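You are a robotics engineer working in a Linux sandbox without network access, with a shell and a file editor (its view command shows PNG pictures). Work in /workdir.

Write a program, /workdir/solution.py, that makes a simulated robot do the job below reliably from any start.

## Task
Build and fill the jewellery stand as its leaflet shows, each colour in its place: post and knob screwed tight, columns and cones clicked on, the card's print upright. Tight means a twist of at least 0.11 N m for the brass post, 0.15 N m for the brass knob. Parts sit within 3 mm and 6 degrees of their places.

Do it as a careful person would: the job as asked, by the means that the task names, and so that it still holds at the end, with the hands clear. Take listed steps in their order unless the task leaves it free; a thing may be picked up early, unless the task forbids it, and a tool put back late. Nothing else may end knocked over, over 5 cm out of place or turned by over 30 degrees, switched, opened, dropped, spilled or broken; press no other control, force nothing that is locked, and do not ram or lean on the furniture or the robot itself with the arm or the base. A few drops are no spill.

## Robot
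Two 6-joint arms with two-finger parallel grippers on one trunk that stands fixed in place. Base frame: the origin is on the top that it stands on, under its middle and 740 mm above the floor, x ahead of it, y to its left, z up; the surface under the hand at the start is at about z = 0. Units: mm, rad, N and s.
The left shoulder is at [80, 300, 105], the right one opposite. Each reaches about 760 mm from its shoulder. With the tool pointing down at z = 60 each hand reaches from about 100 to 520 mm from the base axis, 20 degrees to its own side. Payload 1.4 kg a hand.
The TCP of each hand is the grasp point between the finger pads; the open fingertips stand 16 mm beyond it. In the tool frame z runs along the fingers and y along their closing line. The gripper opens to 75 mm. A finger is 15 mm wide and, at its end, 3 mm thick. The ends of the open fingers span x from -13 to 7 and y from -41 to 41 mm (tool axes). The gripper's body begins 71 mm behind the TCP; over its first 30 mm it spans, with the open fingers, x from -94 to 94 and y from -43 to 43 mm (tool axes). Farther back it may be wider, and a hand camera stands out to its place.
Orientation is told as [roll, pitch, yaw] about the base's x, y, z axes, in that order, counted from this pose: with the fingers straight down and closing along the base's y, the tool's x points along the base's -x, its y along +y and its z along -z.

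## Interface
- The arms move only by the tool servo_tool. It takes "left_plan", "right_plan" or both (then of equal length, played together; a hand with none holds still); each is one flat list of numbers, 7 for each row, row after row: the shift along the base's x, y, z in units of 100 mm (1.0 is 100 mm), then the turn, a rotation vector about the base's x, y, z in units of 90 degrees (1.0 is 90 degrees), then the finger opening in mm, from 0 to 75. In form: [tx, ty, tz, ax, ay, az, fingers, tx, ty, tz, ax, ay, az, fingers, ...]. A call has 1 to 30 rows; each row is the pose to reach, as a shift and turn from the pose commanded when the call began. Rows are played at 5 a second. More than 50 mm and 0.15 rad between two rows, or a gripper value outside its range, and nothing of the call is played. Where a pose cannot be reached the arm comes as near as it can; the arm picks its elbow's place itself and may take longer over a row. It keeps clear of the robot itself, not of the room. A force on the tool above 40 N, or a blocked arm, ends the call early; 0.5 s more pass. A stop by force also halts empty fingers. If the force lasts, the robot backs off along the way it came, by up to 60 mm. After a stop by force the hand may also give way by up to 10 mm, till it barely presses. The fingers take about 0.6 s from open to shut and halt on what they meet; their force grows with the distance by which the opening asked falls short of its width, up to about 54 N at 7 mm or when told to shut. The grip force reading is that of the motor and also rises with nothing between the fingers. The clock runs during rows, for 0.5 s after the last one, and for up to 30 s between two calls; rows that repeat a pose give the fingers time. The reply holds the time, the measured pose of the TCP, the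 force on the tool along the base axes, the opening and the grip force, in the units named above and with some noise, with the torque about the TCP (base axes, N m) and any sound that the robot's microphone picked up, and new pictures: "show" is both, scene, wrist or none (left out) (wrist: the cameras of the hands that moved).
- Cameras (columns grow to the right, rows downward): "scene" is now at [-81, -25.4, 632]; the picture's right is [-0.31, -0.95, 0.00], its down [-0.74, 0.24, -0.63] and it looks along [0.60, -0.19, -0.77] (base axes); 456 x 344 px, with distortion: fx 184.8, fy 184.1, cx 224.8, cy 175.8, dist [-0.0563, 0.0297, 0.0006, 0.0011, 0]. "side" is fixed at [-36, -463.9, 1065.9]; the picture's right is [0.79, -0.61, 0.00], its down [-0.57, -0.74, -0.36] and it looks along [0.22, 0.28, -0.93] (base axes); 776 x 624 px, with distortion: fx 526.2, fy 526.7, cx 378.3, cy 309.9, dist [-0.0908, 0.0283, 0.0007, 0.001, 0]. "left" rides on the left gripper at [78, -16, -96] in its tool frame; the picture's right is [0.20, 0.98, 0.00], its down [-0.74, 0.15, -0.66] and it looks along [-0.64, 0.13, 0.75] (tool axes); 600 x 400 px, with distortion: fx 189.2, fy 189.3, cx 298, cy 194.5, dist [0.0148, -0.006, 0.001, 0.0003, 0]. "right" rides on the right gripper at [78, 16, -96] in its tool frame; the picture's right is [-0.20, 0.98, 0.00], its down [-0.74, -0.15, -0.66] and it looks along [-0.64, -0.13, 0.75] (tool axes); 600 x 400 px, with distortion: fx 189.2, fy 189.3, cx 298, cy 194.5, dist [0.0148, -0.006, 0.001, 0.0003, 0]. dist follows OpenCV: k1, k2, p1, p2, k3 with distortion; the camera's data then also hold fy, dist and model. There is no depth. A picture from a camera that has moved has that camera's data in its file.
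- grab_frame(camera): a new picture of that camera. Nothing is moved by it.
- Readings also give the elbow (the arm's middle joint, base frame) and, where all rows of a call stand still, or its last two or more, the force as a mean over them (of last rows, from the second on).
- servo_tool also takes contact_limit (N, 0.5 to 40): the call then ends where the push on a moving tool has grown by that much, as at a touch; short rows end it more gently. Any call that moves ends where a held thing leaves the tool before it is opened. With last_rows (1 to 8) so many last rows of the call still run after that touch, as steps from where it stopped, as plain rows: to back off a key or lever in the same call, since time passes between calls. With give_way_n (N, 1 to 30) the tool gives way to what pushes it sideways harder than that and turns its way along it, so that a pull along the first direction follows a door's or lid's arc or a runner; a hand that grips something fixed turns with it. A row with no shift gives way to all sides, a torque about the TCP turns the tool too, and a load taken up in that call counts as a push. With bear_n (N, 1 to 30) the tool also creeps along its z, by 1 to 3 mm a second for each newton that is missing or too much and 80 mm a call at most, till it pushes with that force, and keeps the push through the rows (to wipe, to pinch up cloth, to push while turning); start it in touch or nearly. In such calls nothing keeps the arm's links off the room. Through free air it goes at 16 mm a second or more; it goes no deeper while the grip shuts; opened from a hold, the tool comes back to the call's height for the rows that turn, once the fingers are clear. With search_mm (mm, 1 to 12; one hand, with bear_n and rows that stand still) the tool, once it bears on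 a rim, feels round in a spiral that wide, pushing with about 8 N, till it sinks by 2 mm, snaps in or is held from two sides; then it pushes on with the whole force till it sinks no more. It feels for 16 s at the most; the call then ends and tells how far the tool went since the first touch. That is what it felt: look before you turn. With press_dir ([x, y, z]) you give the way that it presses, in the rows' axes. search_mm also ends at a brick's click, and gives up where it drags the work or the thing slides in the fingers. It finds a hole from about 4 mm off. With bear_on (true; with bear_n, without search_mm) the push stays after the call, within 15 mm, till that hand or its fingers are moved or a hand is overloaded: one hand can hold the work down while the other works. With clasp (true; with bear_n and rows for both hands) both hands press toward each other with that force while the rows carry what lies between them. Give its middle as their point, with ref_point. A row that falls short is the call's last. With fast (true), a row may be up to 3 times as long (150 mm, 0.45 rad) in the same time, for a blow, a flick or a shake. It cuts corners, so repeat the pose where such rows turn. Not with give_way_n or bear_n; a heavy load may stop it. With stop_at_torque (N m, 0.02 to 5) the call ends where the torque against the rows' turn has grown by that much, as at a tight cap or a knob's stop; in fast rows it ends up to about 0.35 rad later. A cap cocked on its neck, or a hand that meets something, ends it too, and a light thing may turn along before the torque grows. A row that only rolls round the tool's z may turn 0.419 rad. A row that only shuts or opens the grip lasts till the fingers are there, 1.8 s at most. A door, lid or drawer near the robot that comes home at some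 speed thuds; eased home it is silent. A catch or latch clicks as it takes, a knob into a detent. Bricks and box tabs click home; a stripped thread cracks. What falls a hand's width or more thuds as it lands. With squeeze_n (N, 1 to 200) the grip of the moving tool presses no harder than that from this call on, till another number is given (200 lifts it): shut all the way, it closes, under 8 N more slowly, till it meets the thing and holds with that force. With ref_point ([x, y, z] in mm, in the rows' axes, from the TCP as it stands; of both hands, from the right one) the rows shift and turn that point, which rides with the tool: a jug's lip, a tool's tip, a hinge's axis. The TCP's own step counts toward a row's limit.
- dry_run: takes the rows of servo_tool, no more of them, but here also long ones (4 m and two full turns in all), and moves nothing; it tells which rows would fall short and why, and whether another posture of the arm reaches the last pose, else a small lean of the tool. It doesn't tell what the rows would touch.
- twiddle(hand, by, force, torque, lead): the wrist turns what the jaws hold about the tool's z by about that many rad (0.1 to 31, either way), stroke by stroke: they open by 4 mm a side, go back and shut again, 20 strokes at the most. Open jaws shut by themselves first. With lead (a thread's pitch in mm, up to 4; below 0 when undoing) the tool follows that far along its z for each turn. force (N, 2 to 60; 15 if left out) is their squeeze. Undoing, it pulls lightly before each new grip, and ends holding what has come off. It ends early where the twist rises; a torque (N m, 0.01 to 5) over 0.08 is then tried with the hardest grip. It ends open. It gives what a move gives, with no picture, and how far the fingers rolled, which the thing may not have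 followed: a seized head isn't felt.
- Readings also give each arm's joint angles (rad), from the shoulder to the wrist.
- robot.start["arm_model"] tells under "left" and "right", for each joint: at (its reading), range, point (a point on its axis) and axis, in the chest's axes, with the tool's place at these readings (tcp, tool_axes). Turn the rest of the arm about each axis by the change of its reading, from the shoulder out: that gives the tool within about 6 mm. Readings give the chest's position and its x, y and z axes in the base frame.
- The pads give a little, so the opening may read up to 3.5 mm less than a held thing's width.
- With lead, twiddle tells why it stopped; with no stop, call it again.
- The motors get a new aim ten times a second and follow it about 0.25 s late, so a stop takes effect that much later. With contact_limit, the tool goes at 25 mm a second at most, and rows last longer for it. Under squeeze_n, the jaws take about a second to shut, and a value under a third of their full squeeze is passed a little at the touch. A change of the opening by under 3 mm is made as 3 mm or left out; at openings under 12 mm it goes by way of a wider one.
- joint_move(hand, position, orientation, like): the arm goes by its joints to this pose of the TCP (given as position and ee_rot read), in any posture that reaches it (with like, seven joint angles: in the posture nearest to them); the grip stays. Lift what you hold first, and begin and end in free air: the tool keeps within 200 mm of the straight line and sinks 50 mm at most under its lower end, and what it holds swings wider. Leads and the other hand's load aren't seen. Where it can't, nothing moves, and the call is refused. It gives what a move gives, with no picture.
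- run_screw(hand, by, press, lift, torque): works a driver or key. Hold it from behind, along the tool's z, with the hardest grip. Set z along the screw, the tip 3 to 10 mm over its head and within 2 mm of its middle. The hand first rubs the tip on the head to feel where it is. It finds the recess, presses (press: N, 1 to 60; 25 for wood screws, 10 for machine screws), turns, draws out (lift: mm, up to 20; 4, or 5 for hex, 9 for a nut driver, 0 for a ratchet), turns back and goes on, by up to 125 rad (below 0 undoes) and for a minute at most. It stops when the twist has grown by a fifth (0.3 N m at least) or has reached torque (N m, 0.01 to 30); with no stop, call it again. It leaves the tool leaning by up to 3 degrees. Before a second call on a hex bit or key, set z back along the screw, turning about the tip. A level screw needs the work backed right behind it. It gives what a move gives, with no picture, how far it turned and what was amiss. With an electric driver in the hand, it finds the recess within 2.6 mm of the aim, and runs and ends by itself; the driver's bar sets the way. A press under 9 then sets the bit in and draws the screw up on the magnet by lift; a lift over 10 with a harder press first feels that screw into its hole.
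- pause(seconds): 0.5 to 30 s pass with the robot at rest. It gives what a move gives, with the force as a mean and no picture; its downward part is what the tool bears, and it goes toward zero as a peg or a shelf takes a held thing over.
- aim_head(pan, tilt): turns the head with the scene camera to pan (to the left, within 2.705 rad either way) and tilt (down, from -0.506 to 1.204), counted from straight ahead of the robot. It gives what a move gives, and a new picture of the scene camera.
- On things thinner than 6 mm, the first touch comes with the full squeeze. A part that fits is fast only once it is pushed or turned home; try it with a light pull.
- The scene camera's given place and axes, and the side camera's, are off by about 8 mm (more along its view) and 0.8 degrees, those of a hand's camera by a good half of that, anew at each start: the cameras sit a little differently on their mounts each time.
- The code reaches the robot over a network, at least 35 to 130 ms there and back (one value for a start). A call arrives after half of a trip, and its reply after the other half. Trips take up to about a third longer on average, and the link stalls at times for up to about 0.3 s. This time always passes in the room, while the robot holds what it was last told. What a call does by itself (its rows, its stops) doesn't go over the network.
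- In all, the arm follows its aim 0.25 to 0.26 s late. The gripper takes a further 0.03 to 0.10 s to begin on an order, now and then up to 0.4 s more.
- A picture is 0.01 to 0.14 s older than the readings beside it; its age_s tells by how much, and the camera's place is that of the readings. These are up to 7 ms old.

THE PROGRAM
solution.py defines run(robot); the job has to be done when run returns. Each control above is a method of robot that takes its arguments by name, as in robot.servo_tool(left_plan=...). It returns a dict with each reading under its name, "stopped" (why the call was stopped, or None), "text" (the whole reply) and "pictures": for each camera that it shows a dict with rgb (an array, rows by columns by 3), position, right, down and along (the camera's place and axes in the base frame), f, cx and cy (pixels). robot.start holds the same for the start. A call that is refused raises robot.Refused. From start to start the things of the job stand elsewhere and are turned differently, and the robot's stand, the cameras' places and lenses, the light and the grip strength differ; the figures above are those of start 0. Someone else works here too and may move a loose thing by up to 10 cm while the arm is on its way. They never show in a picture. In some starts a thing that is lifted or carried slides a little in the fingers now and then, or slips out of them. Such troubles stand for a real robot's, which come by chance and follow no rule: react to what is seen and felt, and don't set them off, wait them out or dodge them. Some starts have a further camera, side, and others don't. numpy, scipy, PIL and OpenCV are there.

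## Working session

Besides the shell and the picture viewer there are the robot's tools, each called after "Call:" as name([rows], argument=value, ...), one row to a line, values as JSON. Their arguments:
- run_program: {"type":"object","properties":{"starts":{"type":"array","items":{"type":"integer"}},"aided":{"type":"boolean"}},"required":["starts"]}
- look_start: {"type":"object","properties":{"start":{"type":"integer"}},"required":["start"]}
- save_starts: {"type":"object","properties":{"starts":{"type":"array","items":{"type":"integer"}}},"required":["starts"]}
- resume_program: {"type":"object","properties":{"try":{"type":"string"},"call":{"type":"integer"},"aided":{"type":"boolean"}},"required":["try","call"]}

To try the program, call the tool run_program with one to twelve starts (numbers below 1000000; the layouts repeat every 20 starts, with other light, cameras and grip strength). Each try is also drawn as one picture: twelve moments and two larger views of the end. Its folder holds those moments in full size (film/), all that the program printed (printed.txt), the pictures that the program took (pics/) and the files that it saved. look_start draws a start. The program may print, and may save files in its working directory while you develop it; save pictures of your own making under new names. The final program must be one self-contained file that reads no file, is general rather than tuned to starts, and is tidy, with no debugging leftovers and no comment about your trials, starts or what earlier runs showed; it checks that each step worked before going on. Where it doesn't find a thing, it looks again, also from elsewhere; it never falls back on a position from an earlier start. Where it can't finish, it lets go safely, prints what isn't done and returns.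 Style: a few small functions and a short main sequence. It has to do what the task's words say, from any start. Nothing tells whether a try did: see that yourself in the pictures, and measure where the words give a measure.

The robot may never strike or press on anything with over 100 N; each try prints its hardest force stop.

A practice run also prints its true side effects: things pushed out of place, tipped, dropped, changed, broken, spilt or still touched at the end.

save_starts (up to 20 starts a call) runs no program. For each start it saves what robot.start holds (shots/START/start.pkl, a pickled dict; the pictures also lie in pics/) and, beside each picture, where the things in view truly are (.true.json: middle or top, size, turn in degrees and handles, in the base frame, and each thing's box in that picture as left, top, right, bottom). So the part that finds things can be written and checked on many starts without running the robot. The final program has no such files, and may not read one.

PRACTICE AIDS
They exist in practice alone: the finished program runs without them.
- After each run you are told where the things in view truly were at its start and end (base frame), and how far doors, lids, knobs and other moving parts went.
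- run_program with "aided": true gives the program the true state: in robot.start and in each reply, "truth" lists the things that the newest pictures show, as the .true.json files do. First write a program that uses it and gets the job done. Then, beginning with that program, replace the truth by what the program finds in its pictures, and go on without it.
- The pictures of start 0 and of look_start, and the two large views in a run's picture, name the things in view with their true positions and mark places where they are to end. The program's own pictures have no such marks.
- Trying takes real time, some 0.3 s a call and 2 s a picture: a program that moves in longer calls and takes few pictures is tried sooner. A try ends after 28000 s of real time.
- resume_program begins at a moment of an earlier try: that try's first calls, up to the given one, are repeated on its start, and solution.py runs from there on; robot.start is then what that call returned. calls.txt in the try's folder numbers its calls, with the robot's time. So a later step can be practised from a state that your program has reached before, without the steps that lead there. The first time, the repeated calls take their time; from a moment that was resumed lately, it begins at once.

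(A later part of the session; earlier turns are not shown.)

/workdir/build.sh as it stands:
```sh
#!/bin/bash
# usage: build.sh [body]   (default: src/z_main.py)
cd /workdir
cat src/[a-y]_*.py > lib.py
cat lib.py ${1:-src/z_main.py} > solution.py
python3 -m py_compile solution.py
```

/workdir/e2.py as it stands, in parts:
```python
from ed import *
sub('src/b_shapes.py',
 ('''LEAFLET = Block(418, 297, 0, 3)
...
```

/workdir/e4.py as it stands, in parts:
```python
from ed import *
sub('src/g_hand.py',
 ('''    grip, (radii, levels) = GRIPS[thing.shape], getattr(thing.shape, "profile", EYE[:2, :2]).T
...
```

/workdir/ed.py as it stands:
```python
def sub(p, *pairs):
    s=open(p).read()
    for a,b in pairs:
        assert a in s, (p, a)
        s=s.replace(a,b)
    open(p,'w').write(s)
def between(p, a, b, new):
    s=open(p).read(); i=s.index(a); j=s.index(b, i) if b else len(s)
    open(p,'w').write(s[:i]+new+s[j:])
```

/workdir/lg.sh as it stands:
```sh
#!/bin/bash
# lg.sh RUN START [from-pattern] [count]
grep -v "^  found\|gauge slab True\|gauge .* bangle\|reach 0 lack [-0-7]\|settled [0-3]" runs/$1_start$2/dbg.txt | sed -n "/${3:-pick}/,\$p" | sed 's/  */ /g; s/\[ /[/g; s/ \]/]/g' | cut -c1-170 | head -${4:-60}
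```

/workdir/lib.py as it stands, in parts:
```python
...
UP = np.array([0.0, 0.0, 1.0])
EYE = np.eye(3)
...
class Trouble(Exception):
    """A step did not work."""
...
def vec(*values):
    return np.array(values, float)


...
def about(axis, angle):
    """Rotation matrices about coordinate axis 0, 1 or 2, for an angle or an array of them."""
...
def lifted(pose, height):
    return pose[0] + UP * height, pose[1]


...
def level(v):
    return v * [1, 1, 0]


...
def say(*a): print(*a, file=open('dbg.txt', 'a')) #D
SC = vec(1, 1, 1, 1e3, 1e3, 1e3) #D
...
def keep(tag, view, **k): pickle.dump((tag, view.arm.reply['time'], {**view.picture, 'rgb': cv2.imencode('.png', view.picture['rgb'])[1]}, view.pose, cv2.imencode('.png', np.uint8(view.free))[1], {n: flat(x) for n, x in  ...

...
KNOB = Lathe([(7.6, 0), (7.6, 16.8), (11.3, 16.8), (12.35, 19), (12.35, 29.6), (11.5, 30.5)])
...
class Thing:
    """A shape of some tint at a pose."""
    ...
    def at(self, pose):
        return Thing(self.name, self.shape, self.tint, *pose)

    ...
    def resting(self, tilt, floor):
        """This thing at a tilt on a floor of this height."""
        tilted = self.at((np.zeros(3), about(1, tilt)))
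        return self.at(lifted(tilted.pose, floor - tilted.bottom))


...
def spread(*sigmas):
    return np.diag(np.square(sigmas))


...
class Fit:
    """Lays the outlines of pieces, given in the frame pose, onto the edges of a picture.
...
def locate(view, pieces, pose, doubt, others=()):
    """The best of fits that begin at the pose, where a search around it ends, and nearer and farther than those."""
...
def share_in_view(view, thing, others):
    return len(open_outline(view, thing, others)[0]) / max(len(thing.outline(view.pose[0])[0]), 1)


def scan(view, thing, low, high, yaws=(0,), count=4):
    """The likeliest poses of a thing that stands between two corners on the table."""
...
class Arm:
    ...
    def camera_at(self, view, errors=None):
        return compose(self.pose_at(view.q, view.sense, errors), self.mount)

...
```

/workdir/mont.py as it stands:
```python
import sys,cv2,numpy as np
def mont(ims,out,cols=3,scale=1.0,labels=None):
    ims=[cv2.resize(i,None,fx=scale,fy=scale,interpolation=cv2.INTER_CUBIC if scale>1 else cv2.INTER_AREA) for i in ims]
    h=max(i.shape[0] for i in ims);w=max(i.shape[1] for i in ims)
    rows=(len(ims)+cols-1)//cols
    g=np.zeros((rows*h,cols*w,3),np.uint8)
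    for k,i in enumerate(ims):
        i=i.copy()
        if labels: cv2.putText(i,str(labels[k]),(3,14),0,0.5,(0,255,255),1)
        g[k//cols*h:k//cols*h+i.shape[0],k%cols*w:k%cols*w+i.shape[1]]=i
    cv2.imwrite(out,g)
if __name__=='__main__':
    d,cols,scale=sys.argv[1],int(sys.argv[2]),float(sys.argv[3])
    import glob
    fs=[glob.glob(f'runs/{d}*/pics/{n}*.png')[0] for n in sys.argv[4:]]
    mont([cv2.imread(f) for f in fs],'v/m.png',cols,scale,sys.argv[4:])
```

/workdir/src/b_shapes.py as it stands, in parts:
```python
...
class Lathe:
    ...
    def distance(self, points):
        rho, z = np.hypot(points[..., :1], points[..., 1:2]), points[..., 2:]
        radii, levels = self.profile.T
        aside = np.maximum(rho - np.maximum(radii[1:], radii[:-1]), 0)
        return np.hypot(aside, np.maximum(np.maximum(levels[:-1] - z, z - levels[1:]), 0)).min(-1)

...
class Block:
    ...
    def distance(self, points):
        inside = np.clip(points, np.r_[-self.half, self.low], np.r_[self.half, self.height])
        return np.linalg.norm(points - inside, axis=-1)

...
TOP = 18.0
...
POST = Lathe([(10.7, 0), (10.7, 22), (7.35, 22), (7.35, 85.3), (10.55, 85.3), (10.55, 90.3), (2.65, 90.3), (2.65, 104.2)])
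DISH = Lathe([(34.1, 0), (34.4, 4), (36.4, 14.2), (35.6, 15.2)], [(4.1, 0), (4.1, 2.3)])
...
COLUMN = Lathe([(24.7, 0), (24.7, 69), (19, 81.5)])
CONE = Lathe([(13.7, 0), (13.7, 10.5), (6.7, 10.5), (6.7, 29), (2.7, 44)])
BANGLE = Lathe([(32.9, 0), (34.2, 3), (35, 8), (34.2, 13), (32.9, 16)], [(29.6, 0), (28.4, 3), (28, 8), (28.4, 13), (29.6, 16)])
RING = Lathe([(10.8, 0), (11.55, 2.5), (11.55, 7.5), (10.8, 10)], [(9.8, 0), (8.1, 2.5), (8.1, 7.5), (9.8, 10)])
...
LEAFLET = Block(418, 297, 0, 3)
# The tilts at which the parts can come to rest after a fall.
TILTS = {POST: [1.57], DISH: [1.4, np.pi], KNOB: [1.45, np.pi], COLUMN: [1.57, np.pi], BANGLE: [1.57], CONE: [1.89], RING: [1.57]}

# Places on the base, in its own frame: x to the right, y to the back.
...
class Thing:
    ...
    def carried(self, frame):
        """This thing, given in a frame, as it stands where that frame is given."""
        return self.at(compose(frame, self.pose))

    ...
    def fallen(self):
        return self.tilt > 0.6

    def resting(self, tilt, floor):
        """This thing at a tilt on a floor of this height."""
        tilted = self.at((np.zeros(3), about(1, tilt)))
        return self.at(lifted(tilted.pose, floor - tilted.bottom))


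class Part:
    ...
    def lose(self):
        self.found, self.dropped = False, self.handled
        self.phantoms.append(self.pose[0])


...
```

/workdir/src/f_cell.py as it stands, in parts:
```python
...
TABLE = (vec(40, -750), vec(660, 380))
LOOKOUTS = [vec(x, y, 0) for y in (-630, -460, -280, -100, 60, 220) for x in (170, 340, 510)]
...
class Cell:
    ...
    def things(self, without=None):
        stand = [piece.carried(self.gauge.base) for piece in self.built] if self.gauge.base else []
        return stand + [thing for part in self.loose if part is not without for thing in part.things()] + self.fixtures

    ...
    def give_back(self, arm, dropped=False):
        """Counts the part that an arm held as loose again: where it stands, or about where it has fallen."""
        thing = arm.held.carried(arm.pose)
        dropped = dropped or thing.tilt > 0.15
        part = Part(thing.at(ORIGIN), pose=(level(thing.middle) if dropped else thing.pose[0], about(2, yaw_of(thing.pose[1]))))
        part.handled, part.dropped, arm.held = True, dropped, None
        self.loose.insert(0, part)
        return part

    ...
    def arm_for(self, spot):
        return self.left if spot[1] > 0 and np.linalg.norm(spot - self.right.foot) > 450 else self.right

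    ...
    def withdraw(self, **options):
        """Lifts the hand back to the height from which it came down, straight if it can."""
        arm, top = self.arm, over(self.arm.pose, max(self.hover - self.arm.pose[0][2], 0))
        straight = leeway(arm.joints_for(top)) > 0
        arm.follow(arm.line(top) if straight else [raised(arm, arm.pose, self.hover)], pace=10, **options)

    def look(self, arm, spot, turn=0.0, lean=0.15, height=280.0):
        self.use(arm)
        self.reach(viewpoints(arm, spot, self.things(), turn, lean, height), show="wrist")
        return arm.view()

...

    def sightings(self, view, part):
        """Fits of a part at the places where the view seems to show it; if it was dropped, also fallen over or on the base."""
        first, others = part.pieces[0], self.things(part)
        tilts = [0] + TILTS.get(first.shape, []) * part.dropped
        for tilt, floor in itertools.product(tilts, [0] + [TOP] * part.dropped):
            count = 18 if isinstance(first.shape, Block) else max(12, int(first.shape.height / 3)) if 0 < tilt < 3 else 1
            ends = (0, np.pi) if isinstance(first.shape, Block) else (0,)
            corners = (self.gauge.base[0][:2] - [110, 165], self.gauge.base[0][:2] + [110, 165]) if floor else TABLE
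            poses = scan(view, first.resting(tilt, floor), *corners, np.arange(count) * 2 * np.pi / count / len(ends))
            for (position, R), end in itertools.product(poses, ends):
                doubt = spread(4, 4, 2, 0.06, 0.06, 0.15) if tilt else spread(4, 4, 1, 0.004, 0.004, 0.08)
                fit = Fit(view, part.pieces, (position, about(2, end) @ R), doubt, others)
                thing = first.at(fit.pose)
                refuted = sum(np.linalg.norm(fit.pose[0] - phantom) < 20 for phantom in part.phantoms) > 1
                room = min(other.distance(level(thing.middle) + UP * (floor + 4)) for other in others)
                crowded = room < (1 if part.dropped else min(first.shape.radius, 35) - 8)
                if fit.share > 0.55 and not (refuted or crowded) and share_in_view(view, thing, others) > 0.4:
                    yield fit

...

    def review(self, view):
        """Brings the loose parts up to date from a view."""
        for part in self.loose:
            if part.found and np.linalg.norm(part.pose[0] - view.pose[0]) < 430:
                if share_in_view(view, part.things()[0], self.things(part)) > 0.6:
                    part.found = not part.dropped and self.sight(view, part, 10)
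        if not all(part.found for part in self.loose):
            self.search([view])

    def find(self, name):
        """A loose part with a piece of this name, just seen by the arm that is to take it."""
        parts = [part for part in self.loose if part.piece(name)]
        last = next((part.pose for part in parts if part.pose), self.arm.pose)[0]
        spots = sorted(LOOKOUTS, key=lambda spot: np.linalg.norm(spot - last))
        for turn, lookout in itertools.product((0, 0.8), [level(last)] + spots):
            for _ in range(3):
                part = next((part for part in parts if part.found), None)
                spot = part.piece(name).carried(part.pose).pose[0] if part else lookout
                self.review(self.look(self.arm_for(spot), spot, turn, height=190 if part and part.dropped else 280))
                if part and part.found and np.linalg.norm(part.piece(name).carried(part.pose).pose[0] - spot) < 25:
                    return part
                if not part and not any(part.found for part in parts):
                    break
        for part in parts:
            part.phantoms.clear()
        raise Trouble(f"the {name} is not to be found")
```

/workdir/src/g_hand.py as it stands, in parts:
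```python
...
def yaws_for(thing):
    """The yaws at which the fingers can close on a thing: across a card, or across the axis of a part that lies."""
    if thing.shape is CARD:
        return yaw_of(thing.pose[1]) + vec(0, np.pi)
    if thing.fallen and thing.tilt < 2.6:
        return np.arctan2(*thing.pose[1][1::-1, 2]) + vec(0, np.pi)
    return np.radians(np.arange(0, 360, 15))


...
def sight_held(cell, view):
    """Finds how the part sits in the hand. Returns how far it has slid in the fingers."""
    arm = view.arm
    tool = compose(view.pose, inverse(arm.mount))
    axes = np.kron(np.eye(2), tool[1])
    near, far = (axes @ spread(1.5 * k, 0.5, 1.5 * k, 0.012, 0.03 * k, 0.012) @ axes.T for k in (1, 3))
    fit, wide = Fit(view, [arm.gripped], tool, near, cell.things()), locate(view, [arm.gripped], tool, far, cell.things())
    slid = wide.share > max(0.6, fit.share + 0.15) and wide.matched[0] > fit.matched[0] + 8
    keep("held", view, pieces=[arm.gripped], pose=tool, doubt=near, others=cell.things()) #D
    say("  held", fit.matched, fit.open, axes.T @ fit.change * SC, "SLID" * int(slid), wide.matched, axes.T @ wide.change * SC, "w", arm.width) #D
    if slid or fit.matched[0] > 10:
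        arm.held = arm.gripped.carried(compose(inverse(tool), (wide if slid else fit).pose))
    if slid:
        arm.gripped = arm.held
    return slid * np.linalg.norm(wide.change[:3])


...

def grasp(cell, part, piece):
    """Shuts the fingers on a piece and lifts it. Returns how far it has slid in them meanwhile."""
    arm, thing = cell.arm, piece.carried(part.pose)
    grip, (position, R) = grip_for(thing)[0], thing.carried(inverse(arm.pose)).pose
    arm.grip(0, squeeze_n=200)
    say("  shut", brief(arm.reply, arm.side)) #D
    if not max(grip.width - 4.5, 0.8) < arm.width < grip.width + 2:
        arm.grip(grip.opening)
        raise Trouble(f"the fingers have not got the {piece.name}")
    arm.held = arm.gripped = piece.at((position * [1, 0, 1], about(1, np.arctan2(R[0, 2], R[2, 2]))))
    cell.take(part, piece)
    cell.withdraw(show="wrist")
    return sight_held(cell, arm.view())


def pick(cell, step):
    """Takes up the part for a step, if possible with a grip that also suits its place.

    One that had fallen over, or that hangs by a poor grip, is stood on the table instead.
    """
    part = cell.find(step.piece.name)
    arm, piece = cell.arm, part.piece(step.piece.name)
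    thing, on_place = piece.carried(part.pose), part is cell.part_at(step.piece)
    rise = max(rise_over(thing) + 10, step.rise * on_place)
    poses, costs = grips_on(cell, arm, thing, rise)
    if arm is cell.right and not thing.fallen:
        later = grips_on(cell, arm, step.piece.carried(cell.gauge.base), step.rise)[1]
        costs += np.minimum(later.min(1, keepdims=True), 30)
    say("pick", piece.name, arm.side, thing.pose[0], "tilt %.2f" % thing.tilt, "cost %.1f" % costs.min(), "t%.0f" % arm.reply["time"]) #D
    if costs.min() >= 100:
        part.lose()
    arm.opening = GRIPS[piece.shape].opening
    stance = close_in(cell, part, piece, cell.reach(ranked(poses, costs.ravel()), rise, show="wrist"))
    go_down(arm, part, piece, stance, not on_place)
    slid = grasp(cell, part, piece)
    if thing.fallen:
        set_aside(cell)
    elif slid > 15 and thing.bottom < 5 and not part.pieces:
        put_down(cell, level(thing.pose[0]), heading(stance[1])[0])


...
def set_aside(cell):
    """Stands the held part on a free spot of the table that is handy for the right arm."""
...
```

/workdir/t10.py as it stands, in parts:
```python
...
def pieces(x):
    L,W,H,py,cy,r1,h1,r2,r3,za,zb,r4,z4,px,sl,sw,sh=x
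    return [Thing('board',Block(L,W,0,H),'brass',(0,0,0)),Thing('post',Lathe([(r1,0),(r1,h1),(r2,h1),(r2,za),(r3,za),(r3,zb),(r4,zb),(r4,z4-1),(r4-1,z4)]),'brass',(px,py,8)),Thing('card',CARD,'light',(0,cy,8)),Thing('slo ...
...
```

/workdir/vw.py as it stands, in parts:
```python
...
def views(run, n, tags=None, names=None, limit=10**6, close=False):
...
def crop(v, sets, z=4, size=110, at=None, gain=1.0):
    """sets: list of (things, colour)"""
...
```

```bash
cd /workdir; tail -22 runs/018_start0/dbg.txt | cut -c1-200; grep -h "found knob\|^DROP\|CRASH" runs/018_start*/dbg.txt | cut -c1-200; sed -n '/^DROP/,$p' runs/018_start0/dbg.txt | head -20 | cut -c1-200
```

```text
    sink -1.0 5.4 [-1.3, 2.6, 6.0]
  reach 0 lack 0 [ 199.5 -549.    99.6] yaw -0.99 lean 0.15 top 139
CRASH  1537, in fetch
    pick(cell, step)
    ~~~~^^^^^^^^^^^^
  File "solution.py", line 1428, in pick
    part = cell.find(step.piece.name)
  File "solution.py", line 1242, in find
    self.review(self.look(self.arm_for(spot), spot, turn, height=190 if part and part.dropped else 280))
    ~~~~~~~~~~~^^^^^^^^^^^^^^^^^^^^^^^^^^^^^^^^^^^^^^^^^^^^^^^^^^^^^^^^^^^^^^^^^^^^^^^^^^^^^^^^^^^^^^^^^
  File "solution.py", line 1231, in review
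    self.search([view])
    ~~~~~~~~~~~^^^^^^^^
  File "solution.py", line 1207, in search
    fits = [fit for view in views for fit in self.sightings(view, part)]
                                             ~~~~~~~~~~~~~~^^^^^^^^^^^^
  File "solution.py", line 1184, in sightings
    tilts = [0] + TILTS.get(first.shape, []) * part.dropped
                  ~~~~~~~~~~~~~~~~~~~~~~~~~~~^~~~~~~~~~~~~~
TypeError: can't multiply sequence by non-int of type 'numpy.bool'

END t254 cpu 53
  found knob [ 153.4 -481.1   -0.2] [(31, 0.82, 0, 0), (30, 0.96, 0, 3), (17, 0.97, 0, 4)]
DROP knob [ 415.2 -162.8  119.1] t106
  found knob [ 393.3 -217.2   28.6] [(17, 0.64, 172, 0), (15, 0.61, 79, 28)]
  found knob [ 385.2 -238.2   10.8] [(26, 0.68, 93, 0), (18, 0.65, 172, 29), (12, 0.64, 0, 22)]
  found knob [ 386.2 -220.9   -0.4] [(11, 0.61, 0, 0)]
  found knob [ 398.6 -218.3   30.6] [(11, 0.59, 175, 0), (9, 0.59, 0, 34)]
  found knob [ 384.3 -238.4   11.2] [(33, 0.73, 93, 0), (27, 0.72, 168, 28), (10, 0.61, 0, 22)]
  found knob [ 386.2 -220.7   -0.4] [(13, 0.64, 0, 0)]
DROP cone [ 191.1 -526.2  101.5] t192
CRASH  1537, in fetch
  found knob [ 230.9 -499.8   -0.3] [(49, 1.0, 0, 0), (43, 0.99, 0, 6), (38, 1.0, 0, 5), (13, 1.0, 0, 281)]
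DROP knob [ 147.9 -597.   101.1] t103
  found knob [ 156.1 -601.5    8.7] [(50, 1.0, 79, 0), (20, 0.76, 171, 29), (11, 0.91, 0, 256), (6, 0.59, 0, 26)]
  found knob [ 139.3 -580.2   31.6] [(19, 0.66, 171, 0)]
  found knob [ 155.5 -598.9    8.1] [(59, 1.0, 80, 0), (20, 0.73, 174, 32), (4, 0.55, 0, 26)]
  found knob [ 156.5 -598.4    8.1] [(75, 1.0, 78, 0), (35, 0.79, 167, 35)]
DROP cone [ 238.3 -433.5  107.8] t208
CRASH  1537, in fetch
  found knob [ 217.2 -556.     0.2] [(45, 1.0, 0, 0), (44, 1.0, 0, 1), (34, 0.91, 0, 5), (33, 0.99, 0, 5)]
DROP knob [ 222.8 -564.5   82.9] t106
  found knob [ 184.6 -516.    31.6] [(8, 0.58, 178, 0)]
  found knob [ 171.4 -497.8    6.1] [(70, 0.94, 77, 0)]
  found knob [ 172.  -498.7    6.6] [(67, 0.95, 83, 0), (12, 0.58, 85, 11)]
DROP cone [ 147.3 -565.1   86.1] t206
CRASH  1537, in fetch
  found knob [ 134.3 -407.4   -0.3] [(43, 0.98, 0, 0), (40, 1.0, 0, 1), (30, 0.87, 0, 3)]
DROP knob [ 147.1 -508.5  113.8] t105
  found knob [ 157.2 -514.3    7.1] [(75, 1.0, 78, 0), (51, 0.84, 78, 1), (19, 0.61, 89, 46), (7, 0.55, 176, 30)]
DROP cone [ 371.3 -451.8  102.7] t201
CRASH  1537, in fetch
DROP knob [ 415.2 -162.8  119.1] t106
  reach 0 lack 0 [ 427.7 -174.2   99.6] yaw 0.38 lean 0.15 top 99
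  found knob [ 393.3 -217.2   28.6] [(17, 0.64, 172, 0), (15, 0.61, 79, 28)]
  reach 0 lack 0 [ 411.  -233.2   99.6] yaw 0.24 lean 0.15 top 107
  found knob [ 385.2 -238.2   10.8] [(26, 0.68, 93, 0), (18, 0.65, 172, 29), (12, 0.64, 0, 22)]
  reach 0 lack 0 [ 392.9 -256.8   99.6] yaw 0.19 lean 0.15 top 107
  found knob [ 386.2 -220.9   -0.4] [(11, 0.61, 0, 0)]
pick knob right [ 386.2 -220.9   -0.4] tilt 0.00 cost 7.2 t116
  reach 0 lack 0 [ 385.4 -221.1   27.5] yaw 0.26 lean 0.20 top 107
  sight knob [53] [85] [ -3.2   1.4   1.   -8.7 -12.2  -0.7]
  sight knob [49] [79] [-0.1 -0.2 -0.8  5.  -5.8  0.6]
  settled 1 [-0.1 -0.7 -0.2] [-3.7 -2.8  3.1 -6.3 -1.4 -1.5]
  settled 4 [-1.1 -0.5  6.1] [ -2.6  30.   29.3 -30.    4.6   5.7]
  down [-0.1 -0.2 -6.2] t129 F[-1.8, -2.2, 17.2] M[0.43, 0.14, 0.17] w44.8 f0 
TROUBLE Trouble('the fingers do not get down beside the knob') t129
  reach 0 lack 0 [ 213.6 -272.7  195.1] yaw 0.30 lean 0.30 top 194
  gauge slab True 589 658 [-0.   0.3  0.1 -0.   1.3 -1.5]
  reach 0 lack 0 [ 386.  -239.2   99.6] yaw 0.24 lean 0.15 top 107
  found knob [ 398.6 -218.3   30.6] [(11, 0.59, 175, 0), (9, 0.59, 0, 34)]
  reach 0 lack 0 [ 417.2 -234.1   99.6] yaw 0.24 lean 0.15 top 108
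```

```bash
cd /workdir; sed -i 's/dropped = dropped or thing.tilt > 0.15/dropped = dropped or bool(thing.tilt > 0.15)/' src/f_cell.py; ./lg.sh 018 5 "^DROP" 70 | grep -v "^ sink" | head -44; ./lg.sh 018 0 "^DROP" 90 | grep -v "^ sink" | sed -n 8,40p; cat > sv2.py <<'E'
from vw import *
run, n, t0, t1 = sys.argv[1], sys.argv[2], float(sys.argv[3]), float(sys.argv[4]); name = sys.argv[5]
V = [v for v in views(run, n, ['search']) if t0 <= v.t <= t1]
ims = []
for i, v in enumerate(V):
    T = [t for t in v.k['things'] if t.name == name]
    ims.append(crop(v, [(T[:1], (0, 0, 255))], 3, 160))
mont(ims[:9], 'v/m.png', 3, 1, ['t%.0f' % v.t for v in V])
E
python3 sv2.py 018 0 106 150 knob
```

```text
DROP knob [222.8 -564.5 82.9] t106
pick knob right [172. -498.7 6.6] tilt 1.44 cost 6.6 t118
 sight knob [109] [125] [-2. 4.6 1.6 -61.1 -43.2 -0.2]
 sight knob [88] [108] [0.2 -0.1 0. -5.8 -4.5 -10.3]
 floor 3.5
 down [-0.3 -0.2 2.6] t139 F[1.2, -2.9, 6.4] M[-0.06, 0.1, -0.02] w44.8 f0 
 shut t140 F[0.2, -2.5, 5.8] M[-0.08, 0.05, 0.0] w24.3 f54 
 held [40] [46] [-0.5 -0.1 1. -0.4 -32.4 0.8] [52] [0.3 -0.1 -0.5 -1.4 -100.1 1.9] w 24.3
aside knob right [215. -540. 0.] gap 77 lean 0.88 left 0.05
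 held [26] [44] [0.2 0.1 0.5 -1. -4.1 1.] [29] [-0.3 0. 1.5 -0. -15. -0.1] w 24.3
pick knob right [220.5 -549.2 0.7] tilt 0.00 cost 0.0 t162
 sight knob [98] [112] [0.6 -1.7 -1.5 -0.9 2.8 -0.1]
 sight knob [109] [112] [-0.2 0.2 -0.2 -0.4 1.2 -0.]
 down [-0.7 -0.8 0.9] t170 F[0.3, -0.1, 1.7] M[0.0, 0.08, 0.05] w45.2 f0 
 shut t172 F[0.2, -1.1, 4.0] M[0.0, 0.09, 0.02] w24.5 f53 
 held [36] [49] [-0.3 -0.2 -0.7 1.9 10.6 -0.4] [35] [-0.3 -0.2 -0.8 1.1 22.7 -0.3] w 24.5
GOT knob t174 cpu 46
aside knob right [230. -540. 0.] gap 77 lean 0.22 left 0.00
 held [46] [49] [-0.2 -0.3 -1. 4.5 -1.3 -1.] [44] [0.3 -0.2 -1.5 4. -4.3 -0.9] w 24.5
pick cone right [189.7 -439.9 2.6] tilt 0.01 cost 0.0 t191
 reach 1 lack 0 [188.8 -438.4 33.] yaw -1.05 lean 0.20 top 79
 sight cone [89] [105] [0.2 -0.6 -0.4 -2.4 2.4 -1.1]
 sight cone [88] [105] [-0.8 0.5 -0.1 -2.3 2.4 -0.1]
 down [-0.3 0.2 0.4] t199 F[0.0, -0.3, 2.0] M[0.04, 0.09, -0.01] w39.5 f0 
 shut t201 F[-0.1, 0.3, 1.4] M[0.05, 0.03, 0.0] w12.5 f53 
 held [51] [53] [-0.1 -0.1 -0.6 -1.7 -5.8 0.3] [52] [0.9 -0.1 -1.1 -1.9 -42.2 0.3] w 12.5
DROP cone [147.3 -565.1 86.1] t206
pick cone right [147. -581.5 14.8] tilt 1.86 cost 12.2 t212
 sight cone [97] [109] [-1.2 4.1 5.6 -21.2 -13.5 -0.7]
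 sight cone [95] [107] [0.3 0.4 0.8 8.4 5.9 7.7]
 floor 0.2
 down [2.2 0.3 1.2] t236 F[0.9, 2.7, -0.7] M[-0.07, 0.02, -0.04] w40.1 f0 
pick knob right [386.2 -220.7 -0.4] tilt 0.00 cost 7.1 t142
 sight knob [51] [88] [-1.9 3.1 -1.8 -10.9 21.3 2.]
 sight knob [49] [76] [0.7 0.6 -1.8 21.3 30.4 -2.1]
 down [-0.3 0.2 -1.4] t151 F[0.4, -1.1, 1.4] M[0.03, 0.08, 0.01] w44.8 f0 
 shut t152 F[-0.1, -1.1, 1.5] M[0.02, 0.02, 0.04] w25.1 f54 
 held [10] [46] [-1.3 -0.2 -0.6 1.8 0.8 -0.2] [15] [-3.4 -0.1 1.9 0.4 -26.3 0.] w 25.1
GOT knob t154 cpu 49
aside knob right [155. -30. 0.] gap 55 lean 0.26 left 0.00
 held [10] [45] [-1.3 -0.2 -0.7 2.3 -1.3 -0.3] [15] [-3.6 -0. 2. 1.1 -9.6 -0.2] w 25.1
pick cone right [445.7 -319.7 0.4] tilt 0.01 cost 0.0 t175
 sight cone [101] [107] [-0.2 -0.6 0.8 -1. -0.9 -0.3]
 sight cone [102] [105] [-1.2 -0.6 -0.1 -2. -0.9 -0.1]
 down [-0.9 0.6 -2.4] t185 F[0.1, -0.5, 1.5] M[0.0, 0.02, -0.04] w39.9 f0 
 shut t186 F[1.3, 0.0, 4.7] M[0.11, 0.04, -0.02] w12.5 f53 
 held [52] [52] [-0.4 -0.3 -1.4 4.5 0.1 -0.7] [52] [-0.1 -0.2 -2.2 3.7 8.3 -0.6] w 12.5
DROP cone [191.1 -526.2 101.5] t192
pick cone right [202.7 -534.8 14.3] tilt 1.85 cost 12.8 t197
 sight cone [100] [109] [-1.5 3.1 5.7 -23.8 -26.9 2.5]
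 sight cone [102] [107] [0.5 0. -0.3 15.2 16.5 -8.]
 settled 4 [2. 0.7 2.3] [-4.6 2.6 -9.4 -2.2 -2.8 -3.2]
 floor 0.6
 down [-2.7 -0. -1.5] t228 F[1.1, -2.3, 0.4] M[-0.06, -0.02, -0.06] w39.9 f0 
 shut t230 F[2.1, -2.6, -0.3] M[-0.05, 0.02, -0.02] w26.6 f54 
 held [48] [49] [0.1 0. 0.7 3.6 -4.6 6.5] [47] [-0.2 -0. 1.2 2.9 -9.4 4.9] w 26.6
aside cone right [215. -540. 0.] gap 45 lean -0.64 left 0.42
 held [41] [49] [0.2 -0. 0.6 5.4 -0.9 9.2] [41] [-0.1 -0.1 1. 4.9 -3. 8.1] w 26.6
CRASH 1537, in fetch
 pick(cell, step)
 ~~~~^^^^^^^^^^^^
 File "solution.py", line 1428, in pick
 part = cell.find(step.piece.name)
 File "solution.py", line 1242, in find
 self.review(self.look(self.arm_for(spot), spot, turn, height=190 if part and part.dropped else 280))
```

View /workdir/v/m.png

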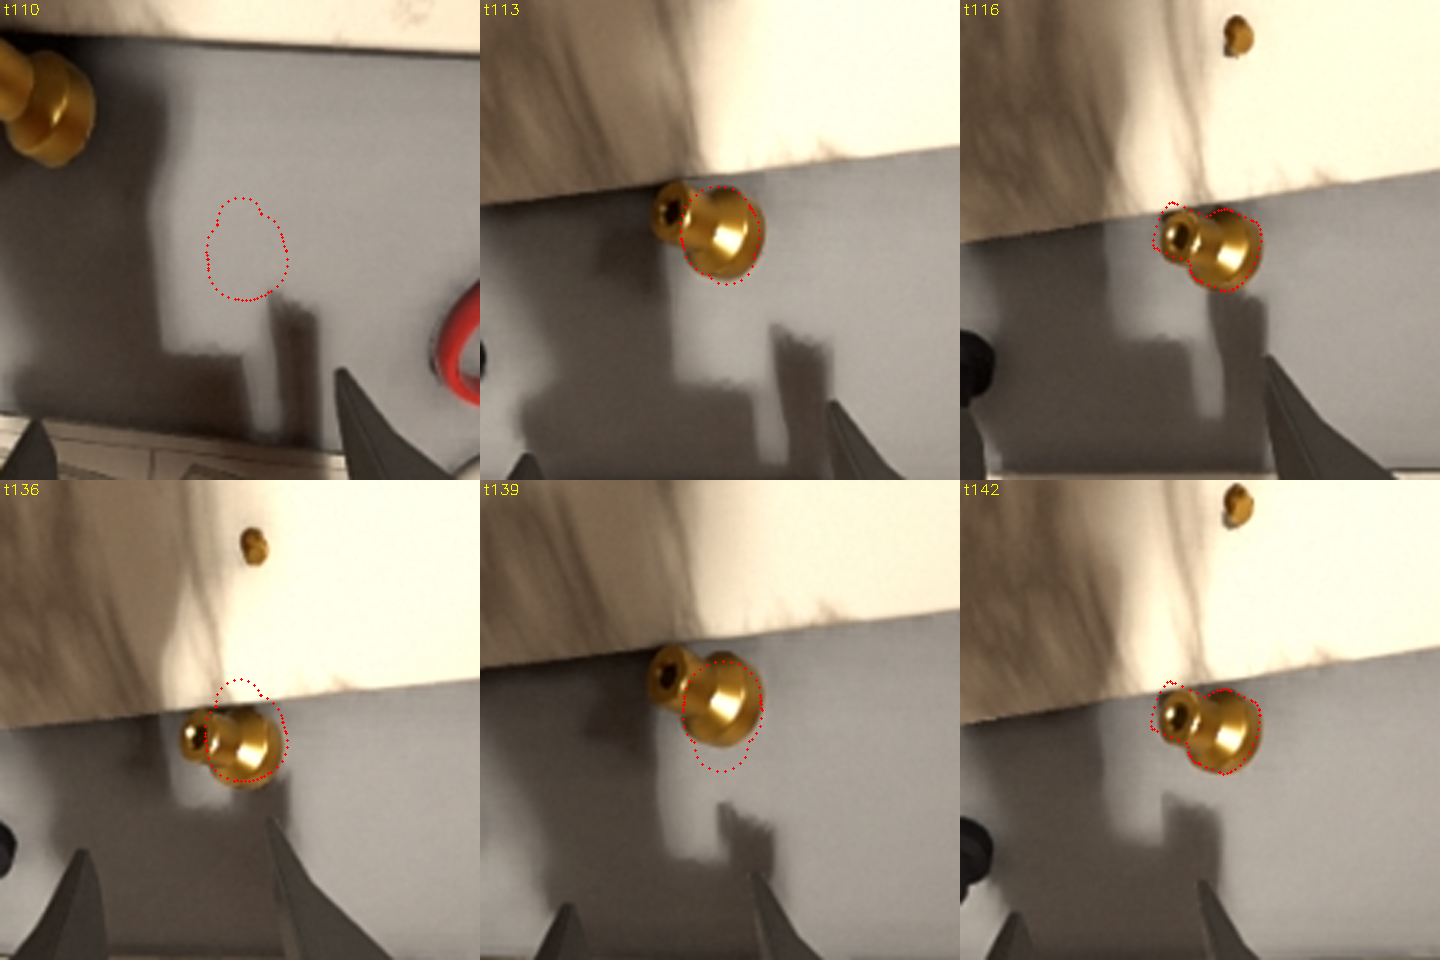

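```bash
cd /workdir; cat > t17.py <<'E'
from vw import *
import time
V = [v for v in views('018', 0, ['search']) if 106 <= v.t <= 150]
ims=[]
for v in V[1:]:
    others=[t for t in v.k['things'] if t.name!='knob']
    k=Thing('knob',KNOB,'brass'); res=[]; t0=time.time()
    for tilt in np.radians([0,45,90,135,180]):
        for pose in scan(v,k.resting(tilt,0),vec(300,-330),vec(480,-130),np.arange(12)*np.pi/6 if 0<tilt<3 else [0],2):
            th=k.at(pose); d=th.pose[0]-th.middle
            A=np.eye(6); A[:3,3:]=np.cross(EYE,d).T
            f=Fit(v,[k],pose,A@spread(4,4,2,.2,.2,.2)@A.T,others,reaches=(5,4,3,3,2))
            t=k.at(f.pose); res.append((f.evidence,f.share,np.degrees(tilt),np.degrees(t.tilt),t.bottom,t))
    res.sort(key=lambda r:-r[0]); print(v.t,'%.1f'%(time.time()-t0),[np.round(r[:5],2).tolist() for r in res[:4]])
    ims.append(crop(v,[([res[0][5]],(0,255,0))],4,110))
mont(ims,'v/m.png',3,1)
E
./build.sh x7.py; python3 t17.py
```

```text
113.1 0.6 [[76.81, 0.99, 90.0, 119.03, -4.96], [47.27, 0.83, 45.0, 46.68, -2.76], [44.94, 0.88, 135.0, 143.88, 0.55], [35.81, 0.88, 0.0, 15.03, -4.43]]
115.8 0.6 [[65.13, 0.98, 90.0, 118.87, -4.5], [43.41, 0.84, 180.0, 153.04, -0.01], [39.07, 0.86, 135.0, 134.19, 0.37], [36.05, 0.85, 135.0, 134.75, 0.44]]
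136.2 0.6 [[55.52, 0.92, 135.0, 121.52, -0.04], [52.76, 0.92, 90.0, 118.06, -4.76], [46.59, 0.88, 135.0, 122.82, 1.25], [38.9, 0.85, 180.0, 151.79, -2.24]]
139.1 0.6 [[80.24, 1.0, 90.0, 118.73, -4.85], [79.88, 0.98, 135.0, 122.48, -0.16], [73.87, 0.96, 135.0, 123.73, 1.03], [48.71, 0.84, 45.0, 45.37, -2.88]]
141.7 0.7 [[63.52, 1.0, 90.0, 118.9, -4.36], [40.81, 0.88, 135.0, 135.01, 0.6], [39.13, 0.88, 45.0, 32.1, -3.0], [28.85, 0.76, 135.0, 129.1, 1.55]]
```

View /workdir/v/m.png

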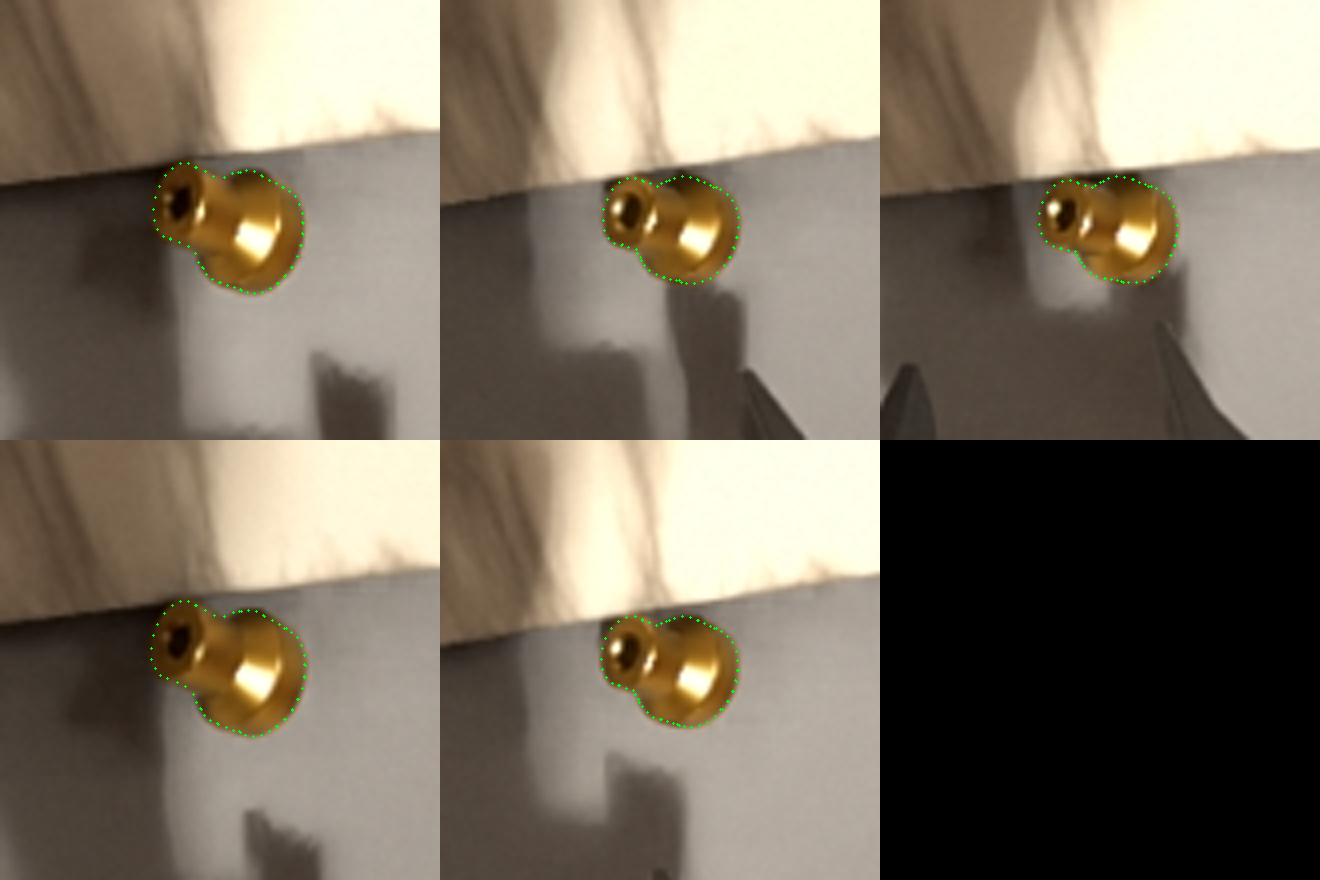

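```bash
cd /workdir; cat > e5.py <<'E'
from ed import *
sub('src/b_shapes.py',
 ('''# The tilts at which the parts can come to rest after a fall.
TILTS = {POST: [1.57], DISH: [1.4, np.pi], KNOB: [1.45, np.pi], COLUMN: [1.57, np.pi], BANGLE: [1.57], CONE: [1.89], RING: [1.57]}
''', '''# The tilts at which the parts can rest after a fall, and those from which a search for a leaning part sets out.
TILTS = {POST: [1.57], DISH: [1.4, np.pi], KNOB: [1.4, np.pi], COLUMN: [1.57, np.pi], BANGLE: [1.57], CONE: [1.89], RING: [1.57]}
ASLANT = {POST: [1.3, 1.85], DISH: [0.4, 2.7], KNOB: [0.8, 2.1], COLUMN: [1.1, 2], BANGLE: [0.4], CONE: [1.2, 2.4], RING: [0.7]}
'''),
 ("return self.tilt > 0.6", "return self.tilt > 0.25"),
 ('''    def resting(self, tilt, floor):
''', '''    def doubt(self, sideways, upward, tilt, turn):
        """The covariance of its pose, if its middle may be shifted and it may be turned about that by so much."""
        lever = np.eye(6)
        lever[:3, 3:] = np.cross(EYE, self.pose[0] - self.middle).T
        return lever @ spread(sideways, sideways, upward, tilt, tilt, turn) @ lever.T

    def resting(self, tilt, floor):
'''))
sub('src/g_hand.py', ("if thing.fallen and thing.tilt < 2.6:", "if thing.fallen and thing.tilt < np.pi - 0.25:"))
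between('src/f_cell.py', '    def sightings(', '    def review(', '''    def standing(self, view, part):
        """Fits of a part that stands on the table, at the places where the view seems to show it."""
        first = part.pieces[0]
        yaws = np.radians(np.arange(0, 360, 10)) if isinstance(first.shape, Block) else np.zeros(1)
        for (position, R), turn in itertools.product(scan(view, first, *TABLE, yaws[:18]), yaws[::18]):
            yield Fit(view, part.pieces, (position, about(2, turn) @ R), spread(4, 4, 1, 0.004, 0.004, 0.08), self.things(part))

    def tumbled(self, view, part):
        """Fits of a part that stands, lies or leans on the table or on the base."""
        piece, others, base = part.pieces[0], self.things(part), self.gauge.base[0][:2]
        steady = [0] + TILTS.get(piece.shape, [])
        for tilt, floor in itertools.product(steady + ASLANT.get(piece.shape, []), (0, TOP)):
            corners = (base - [110, 165], base + [110, 165]) if floor else TABLE
            yaws = np.linspace(0, 2 * np.pi, max(12, int(piece.shape.height / 3)) if 0 < tilt < 3 else 1, endpoint=False)
            for pose in scan(view, piece.resting(tilt, floor), *corners, yaws, 3):
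                for slack in (0.03, 0.01) if tilt in steady else (0.2, 0.08):
                    fit = Fit(view, [piece], pose, piece.at(pose).doubt(4, 1.5, slack * bool(tilt) + 0.004, 0.15), others)
                    pose = lifted(fit.pose, floor - piece.at(fit.pose).bottom)
                fit.weight = 1 if tilt in steady else 0.85
                yield fit

    def credible(self, view, part, fit):
        """Whether a fit shows enough of a part, at a place where there is room for it and it was not sought in vain."""
        thing, others = part.pieces[0].at(fit.pose), self.things(part)
        if fit.share < 0.55 or sum(np.linalg.norm(fit.pose[0] - phantom) < 20 for phantom in part.phantoms) > 1:
            return False
        room = min(other.distance(level(thing.middle) + UP * (thing.bottom + 4)) for other in others)
        return room > (1 if part.dropped else min(thing.shape.radius, 35) - 8) and share_in_view(view, thing, others) > 0.4

    def search(self, views, parts=None):
        """Looks in these views for these parts, or for all whose place is unknown. One that was dropped has to fit all views."""
        for view in views:
            view.pose = view.arm.camera_at(view)
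            keep("search", view, things=self.things()) #D

        def evidence(fit):
            if not part.dropped:
                return fit.evidence
            doubt = part.pieces[0].at(fit.pose).doubt(2, 1, 0.03, 0.06)
            return fit.weight * sum(Fit(view, part.pieces, fit.pose, doubt, self.things(part)).evidence for view in views)

        for part in parts or [part for part in self.loose if not part.found]:
            sightings = self.tumbled if part.dropped else self.standing
            fits = [fit for view in views for fit in sightings(view, part) if self.credible(view, part, fit)]
            part.found = bool(fits)
            if fits:
                part.pose = max(fits, key=evidence).pose
                say("  found", part.pieces[0].name, part.pose[0], [(round(evidence(f)), round(f.share, 2), round(np.degrees(part.pieces[0].at(f.pose).tilt)), round(np.linalg.norm(f.pose[0] - part.pose[0]))) for f in sorted(fits, key=lambda f: -evidence(f))[:6]]) #D

    def sight(self, view, part, doubt):
        """Corrects a part's pose, known within doubt mm, from a view; tells whether the part was there."""
        thing = part.things()[0]
        tilt, turn = (0.04, 0.08) if thing.fallen else (0.004, doubt / 200)
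        fit = locate(view, part.pieces, part.pose, thing.doubt(doubt, min(doubt, 3), tilt, turn), self.things(part))
        if doubt < 10 or fit.share < 0.4: say("  sight", part.pieces[0].name, fit.matched, fit.open, fit.change * SC) #D
        if doubt < 10 or fit.share < 0.4: keep("sight", view, pieces=part.pieces, pose=part.pose, doubt=doubt, others=self.things(part)) #D
        if fit.share < 0.4:
            part.lose()
        else:
            part.pose = fit.pose
        return part.found

''')
sub('src/f_cell.py',
 ("part.found = not part.dropped and self.sight(view, part, 10)", "self.sight(view, part, 10)"))
between('src/f_cell.py', '    def find(self', None, '''    def confirm(self, part, name):
        """Looks at a part where it was seen, from two sides if it was dropped; tells whether it is there."""
        spot = part.piece(name).carried(part.pose).middle
        arm, foot = self.arm_for(spot), part.piece(name).carried(part.pose).pose[0]
        if part.dropped:
            self.search([self.look(arm, spot, turn, height=190) for turn in (0.7, -0.7)], [part])
            part.phantoms += [part.pose[0]] * (not part.found)
        else:
            self.review(self.look(arm, foot, 0.8 * (len(part.phantoms) % 2)))
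        return part.found and np.linalg.norm(part.piece(name).carried(part.pose).middle - spot) < 25

    def find(self, name):
        """A loose part with a piece of this name, just seen by the arm that is to take it."""
        parts = [part for part in self.loose if part.piece(name)]
        parts = [part for part in parts if part.dropped] or parts
        last = next((part.pose for part in parts if part.pose), self.arm.pose)[0]
        spots = sorted(LOOKOUTS, key=lambda spot: np.linalg.norm(spot - last))
        for turn, lookout in itertools.product((0, 0.8), [level(last)] + spots):
            if not any(part.found for part in parts):
                self.review(self.look(self.arm_for(lookout), lookout, turn))
            for _ in range(3):
                part = next((part for part in parts if part.found), None)
                if part and self.confirm(part, name):
                    return part
        for part in parts:
            part.phantoms.clear()
            part.dropped = len(part.pieces) == 1
        raise Trouble(f"the {name} is not to be found")
''')
sub('src/f_cell.py',
 ('''        part.handled, part.dropped, arm.held = True, dropped, None
''', '''        part.handled, part.dropped, part.found, arm.held = True, dropped, not dropped, None
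'''))
sub('src/g_hand.py',
 ('''    """Finds how the part sits in the hand. Returns how far it has slid in the fingers."""''', '''    """Finds how the part sits in the hand. Returns how far it has slid in the fingers, and how well it was seen."""'''),
 ("    return slid * np.linalg.norm(wide.change[:3])\n", "    return slid * np.linalg.norm(wide.change[:3]), (wide if slid else fit).share\n"),
 ('''    """Shuts the fingers on a piece and lifts it. Returns how far it has slid in them meanwhile."""''', '''    """Shuts the fingers on a piece and lifts it."""'''),
 ('''    cell.withdraw(show="wrist")
    return sight_held(cell, arm.view())
''', '''    cell.withdraw(show="wrist")
'''),
 ('''    slid = grasp(cell, part, piece)
    if thing.fallen:
        set_aside(cell)
''', '''    grasp(cell, part, piece)
    slid, seen = sight_held(cell, arm.view())
    if thing.fallen or (part.dropped and seen < 0.4):
        set_aside(cell)
        cell.loose[0].dropped = True
'''))
E
python3 e5.py; cat src/z_main.py x9.py > x7.py; ./build.sh x7.py; sed -n '/def review/,/def confirm/p' src/f_cell.py; for s in 8 11; do ./lg.sh 018 $s "^DROP" 120 | grep -v "^ sink" | grep "pick\|floor\|down\|shut\|held\|aside\|TROUBLE"; done
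```

```text
    def review(self, view):
        """Brings the loose parts up to date from a view."""
        for part in self.loose:
            if part.found and np.linalg.norm(part.pose[0] - view.pose[0]) < 430:
                if share_in_view(view, part.things()[0], self.things(part)) > 0.6:
                    self.sight(view, part, 10)
        if not all(part.found for part in self.loose):
            self.search([view])

    def confirm(self, part, name):
pick knob right [157.2 -514.3 7.1] tilt 1.36 cost 1.3 t109
 floor -0.0
 down [1.2 -1.1 0.] t133 F[-2.5, 2.0, 1.7] M[-0.02, 0.08, -0.01] w44.7 f1 
 shut t134 F[-1.6, 2.2, 0.7] M[-0.04, 0.0, -0.02] w24.7 f51 
 held [32] [32] [0.2 0. -1.7 -0.1 -8.6 -0.1] [31] [1.5 -0. -3.2 -0.1 -18.9 -0.2] w 24.7
aside knob right [185. -555. 0.] gap 61 lean -0.75 left 0.00
 held [31] [34] [-0.4 -0.5 -0.1 1.2 10.1 -0.2] [29] [-0.6 -0.5 0.1 0.8 18.9 -0.5] w 24.7
pick knob right [186.7 -558.7 -0.7] tilt 0.00 cost 0.0 t157
 down [-0.3 0.5 -0.] t164 F[-0.5, -0.7, 2.5] M[0.0, 0.07, 0.05] w44.5 f0 
 shut t166 F[-0.9, -0.8, 4.1] M[0.07, 0.03, 0.05] w24.5 f51 
 held [47] [48] [0.1 -0.5 -1.4 5. 16. -1.] [48] [0.4 -0.5 -1.9 4. 21.6 -0.8] w 24.5
aside knob right [200. -555. 0.] gap 55 lean 0.22 left 0.00
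 held [43] [48] [0. -0.4 -1.1 3.1 12.2 -0.6] [43] [0.2 -0.4 -1.7 2. 25.9 -0.4] w 24.5
pick cone right [464.8 -344.9 0.8] tilt 0.00 cost 0.0 t186
 down [-0.8 0.4 -1.8] t194 F[-1.1, 0.2, 0.2] M[0.02, -0.05, 0.02] w40.5 f0 
 shut t196 F[0.0, -0.1, 0.7] M[0.0, -0.06, 0.01] w12.6 f51 
 held [52] [53] [0.1 -0.3 -0.1 2. -1.1 -0.2] [53] [1.2 -0.3 -0.2 3.2 -50.2 -0.3] w 12.6
pick cone right [384.6 -452.1 13.4] tilt 1.83 cost 14.2 t206
 floor 0.5
 down [-2.8 -0.1 -0.8] t230 F[0.3, -0.7, -2.3] M[0.02, -0.05, 0.0] w40.0 f0 
 shut t232 F[-1.0, -1.0, 0.5] M[0.0, -0.05, -0.03] w26.9 f51 
 held [5] [5] [-0.8 -0.2 -0.5 0.5 -0.1 -0.4] [5] [-1.1 -0.2 -0.4 0.5 7.6 -0.4] w 26.9
aside cone right [125. -585. 0.] gap 55 lean -0.64 left 0.40
 held [47] [48] [-0.8 -0. -0.5 4.7 -11.9 8.] [47] [-1. -0. -0.2 4. -16.9 6.7] w 26.9
 pick(cell, step)
 File "solution.py", line 1428, in pick
pick knob right [156.5 -598.4 8.1] tilt 1.36 cost 1.3 t121
 floor 2.9
 down [0.3 0.5 -0.9] t143 F[1.5, -1.9, -0.3] M[-0.05, 0.01, -0.07] w44.9 f0 
 shut t144 F[1.9, -2.3, 0.4] M[0.03, 0.01, -0.08] w24.6 f51 
 held [31] [32] [-0.5 0.2 2.6 -0.7 3.6 0.1] [33] [-2.1 0.1 4.8 -0. 11.5 0.2] w 24.6
aside knob right [125. -585. 0.] gap 115 lean -0.63 left 0.00
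 held [32] [32] [-0.9 0.2 3.1 -1. 5.4 -0.2] [36] [-2.9 0. 5.7 0.1 19. 0.1] w 24.6
pick knob right [123.2 -592.4 5.5] tilt 0.00 cost 0.0 t163
 down [-0.8 -1. -0.1] t171 F[0.7, 0.5, 2.1] M[0.05, 0.04, -0.01] w45.2 f0 
 shut t172 F[-0.2, 0.1, 3.6] M[0.08, 0.05, -0.07] w24.6 f50 
 held [51] [51] [0.3 -0.6 -1.7 7.8 8.6 -1.6] [51] [0.9 -0.5 -2.5 6.6 2.5 -1.4] w 24.6
aside knob right [125. -585. 0.] gap 117 lean 0.21 left 0.00
 held [47] [49] [0.1 -0.6 -1.8 8. 14.9 -1.7] [47] [0.6 -0.6 -2.4 6.6 14.3 -1.4] w 24.6
pick cone right [314.8 -425.4 1.1] tilt 0.01 cost 0.0 t190
 down [-1.4 -0.9 -0.3] t201 F[1.1, 0.4, 1.3] M[0.0, 0.08, -0.04] w40.6 f0 
 shut t202 F[-0.3, 0.3, 3.6] M[0.04, 0.08, 0.0] w12.5 f51 
 held [46] [47] [1. -0.2 0.4 2.3 1.6 -0.4] [47] [1.7 -0.2 0.2 2.7 -23.4 -0.4] w 12.5
pick cone right [239.9 -455.8 13.4] tilt 1.84 cost 12.6 t212
 floor -1.4
 down [1.5 0.2 -0.4] t236 F[-2.0, 4.5, 0.7] M[0.02, 0.05, -0.12] w39.8 f0 
 shut t237 F[-0.3, 2.7, -0.2] M[0.05, 0.04, -0.11] w26.9 f51 
 held [37] [42] [-0. 0.2 -1.2 5.6 -0.1 10.8] [37] [0.7 0.3 -2.1 7.8 8.4 15.] w 26.9
aside cone right [215. -540. 0.] gap 59 lean -0.64 left 0.43
 held [30] [40] [-0.1 0.4 -1.5 1.8 -4.4 5.2] [31] [0.7 0.6 -2.5 3.7 4.9 9.] w 26.9
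 pick(cell, step)
 File "solution.py", line 1428, in pick
```

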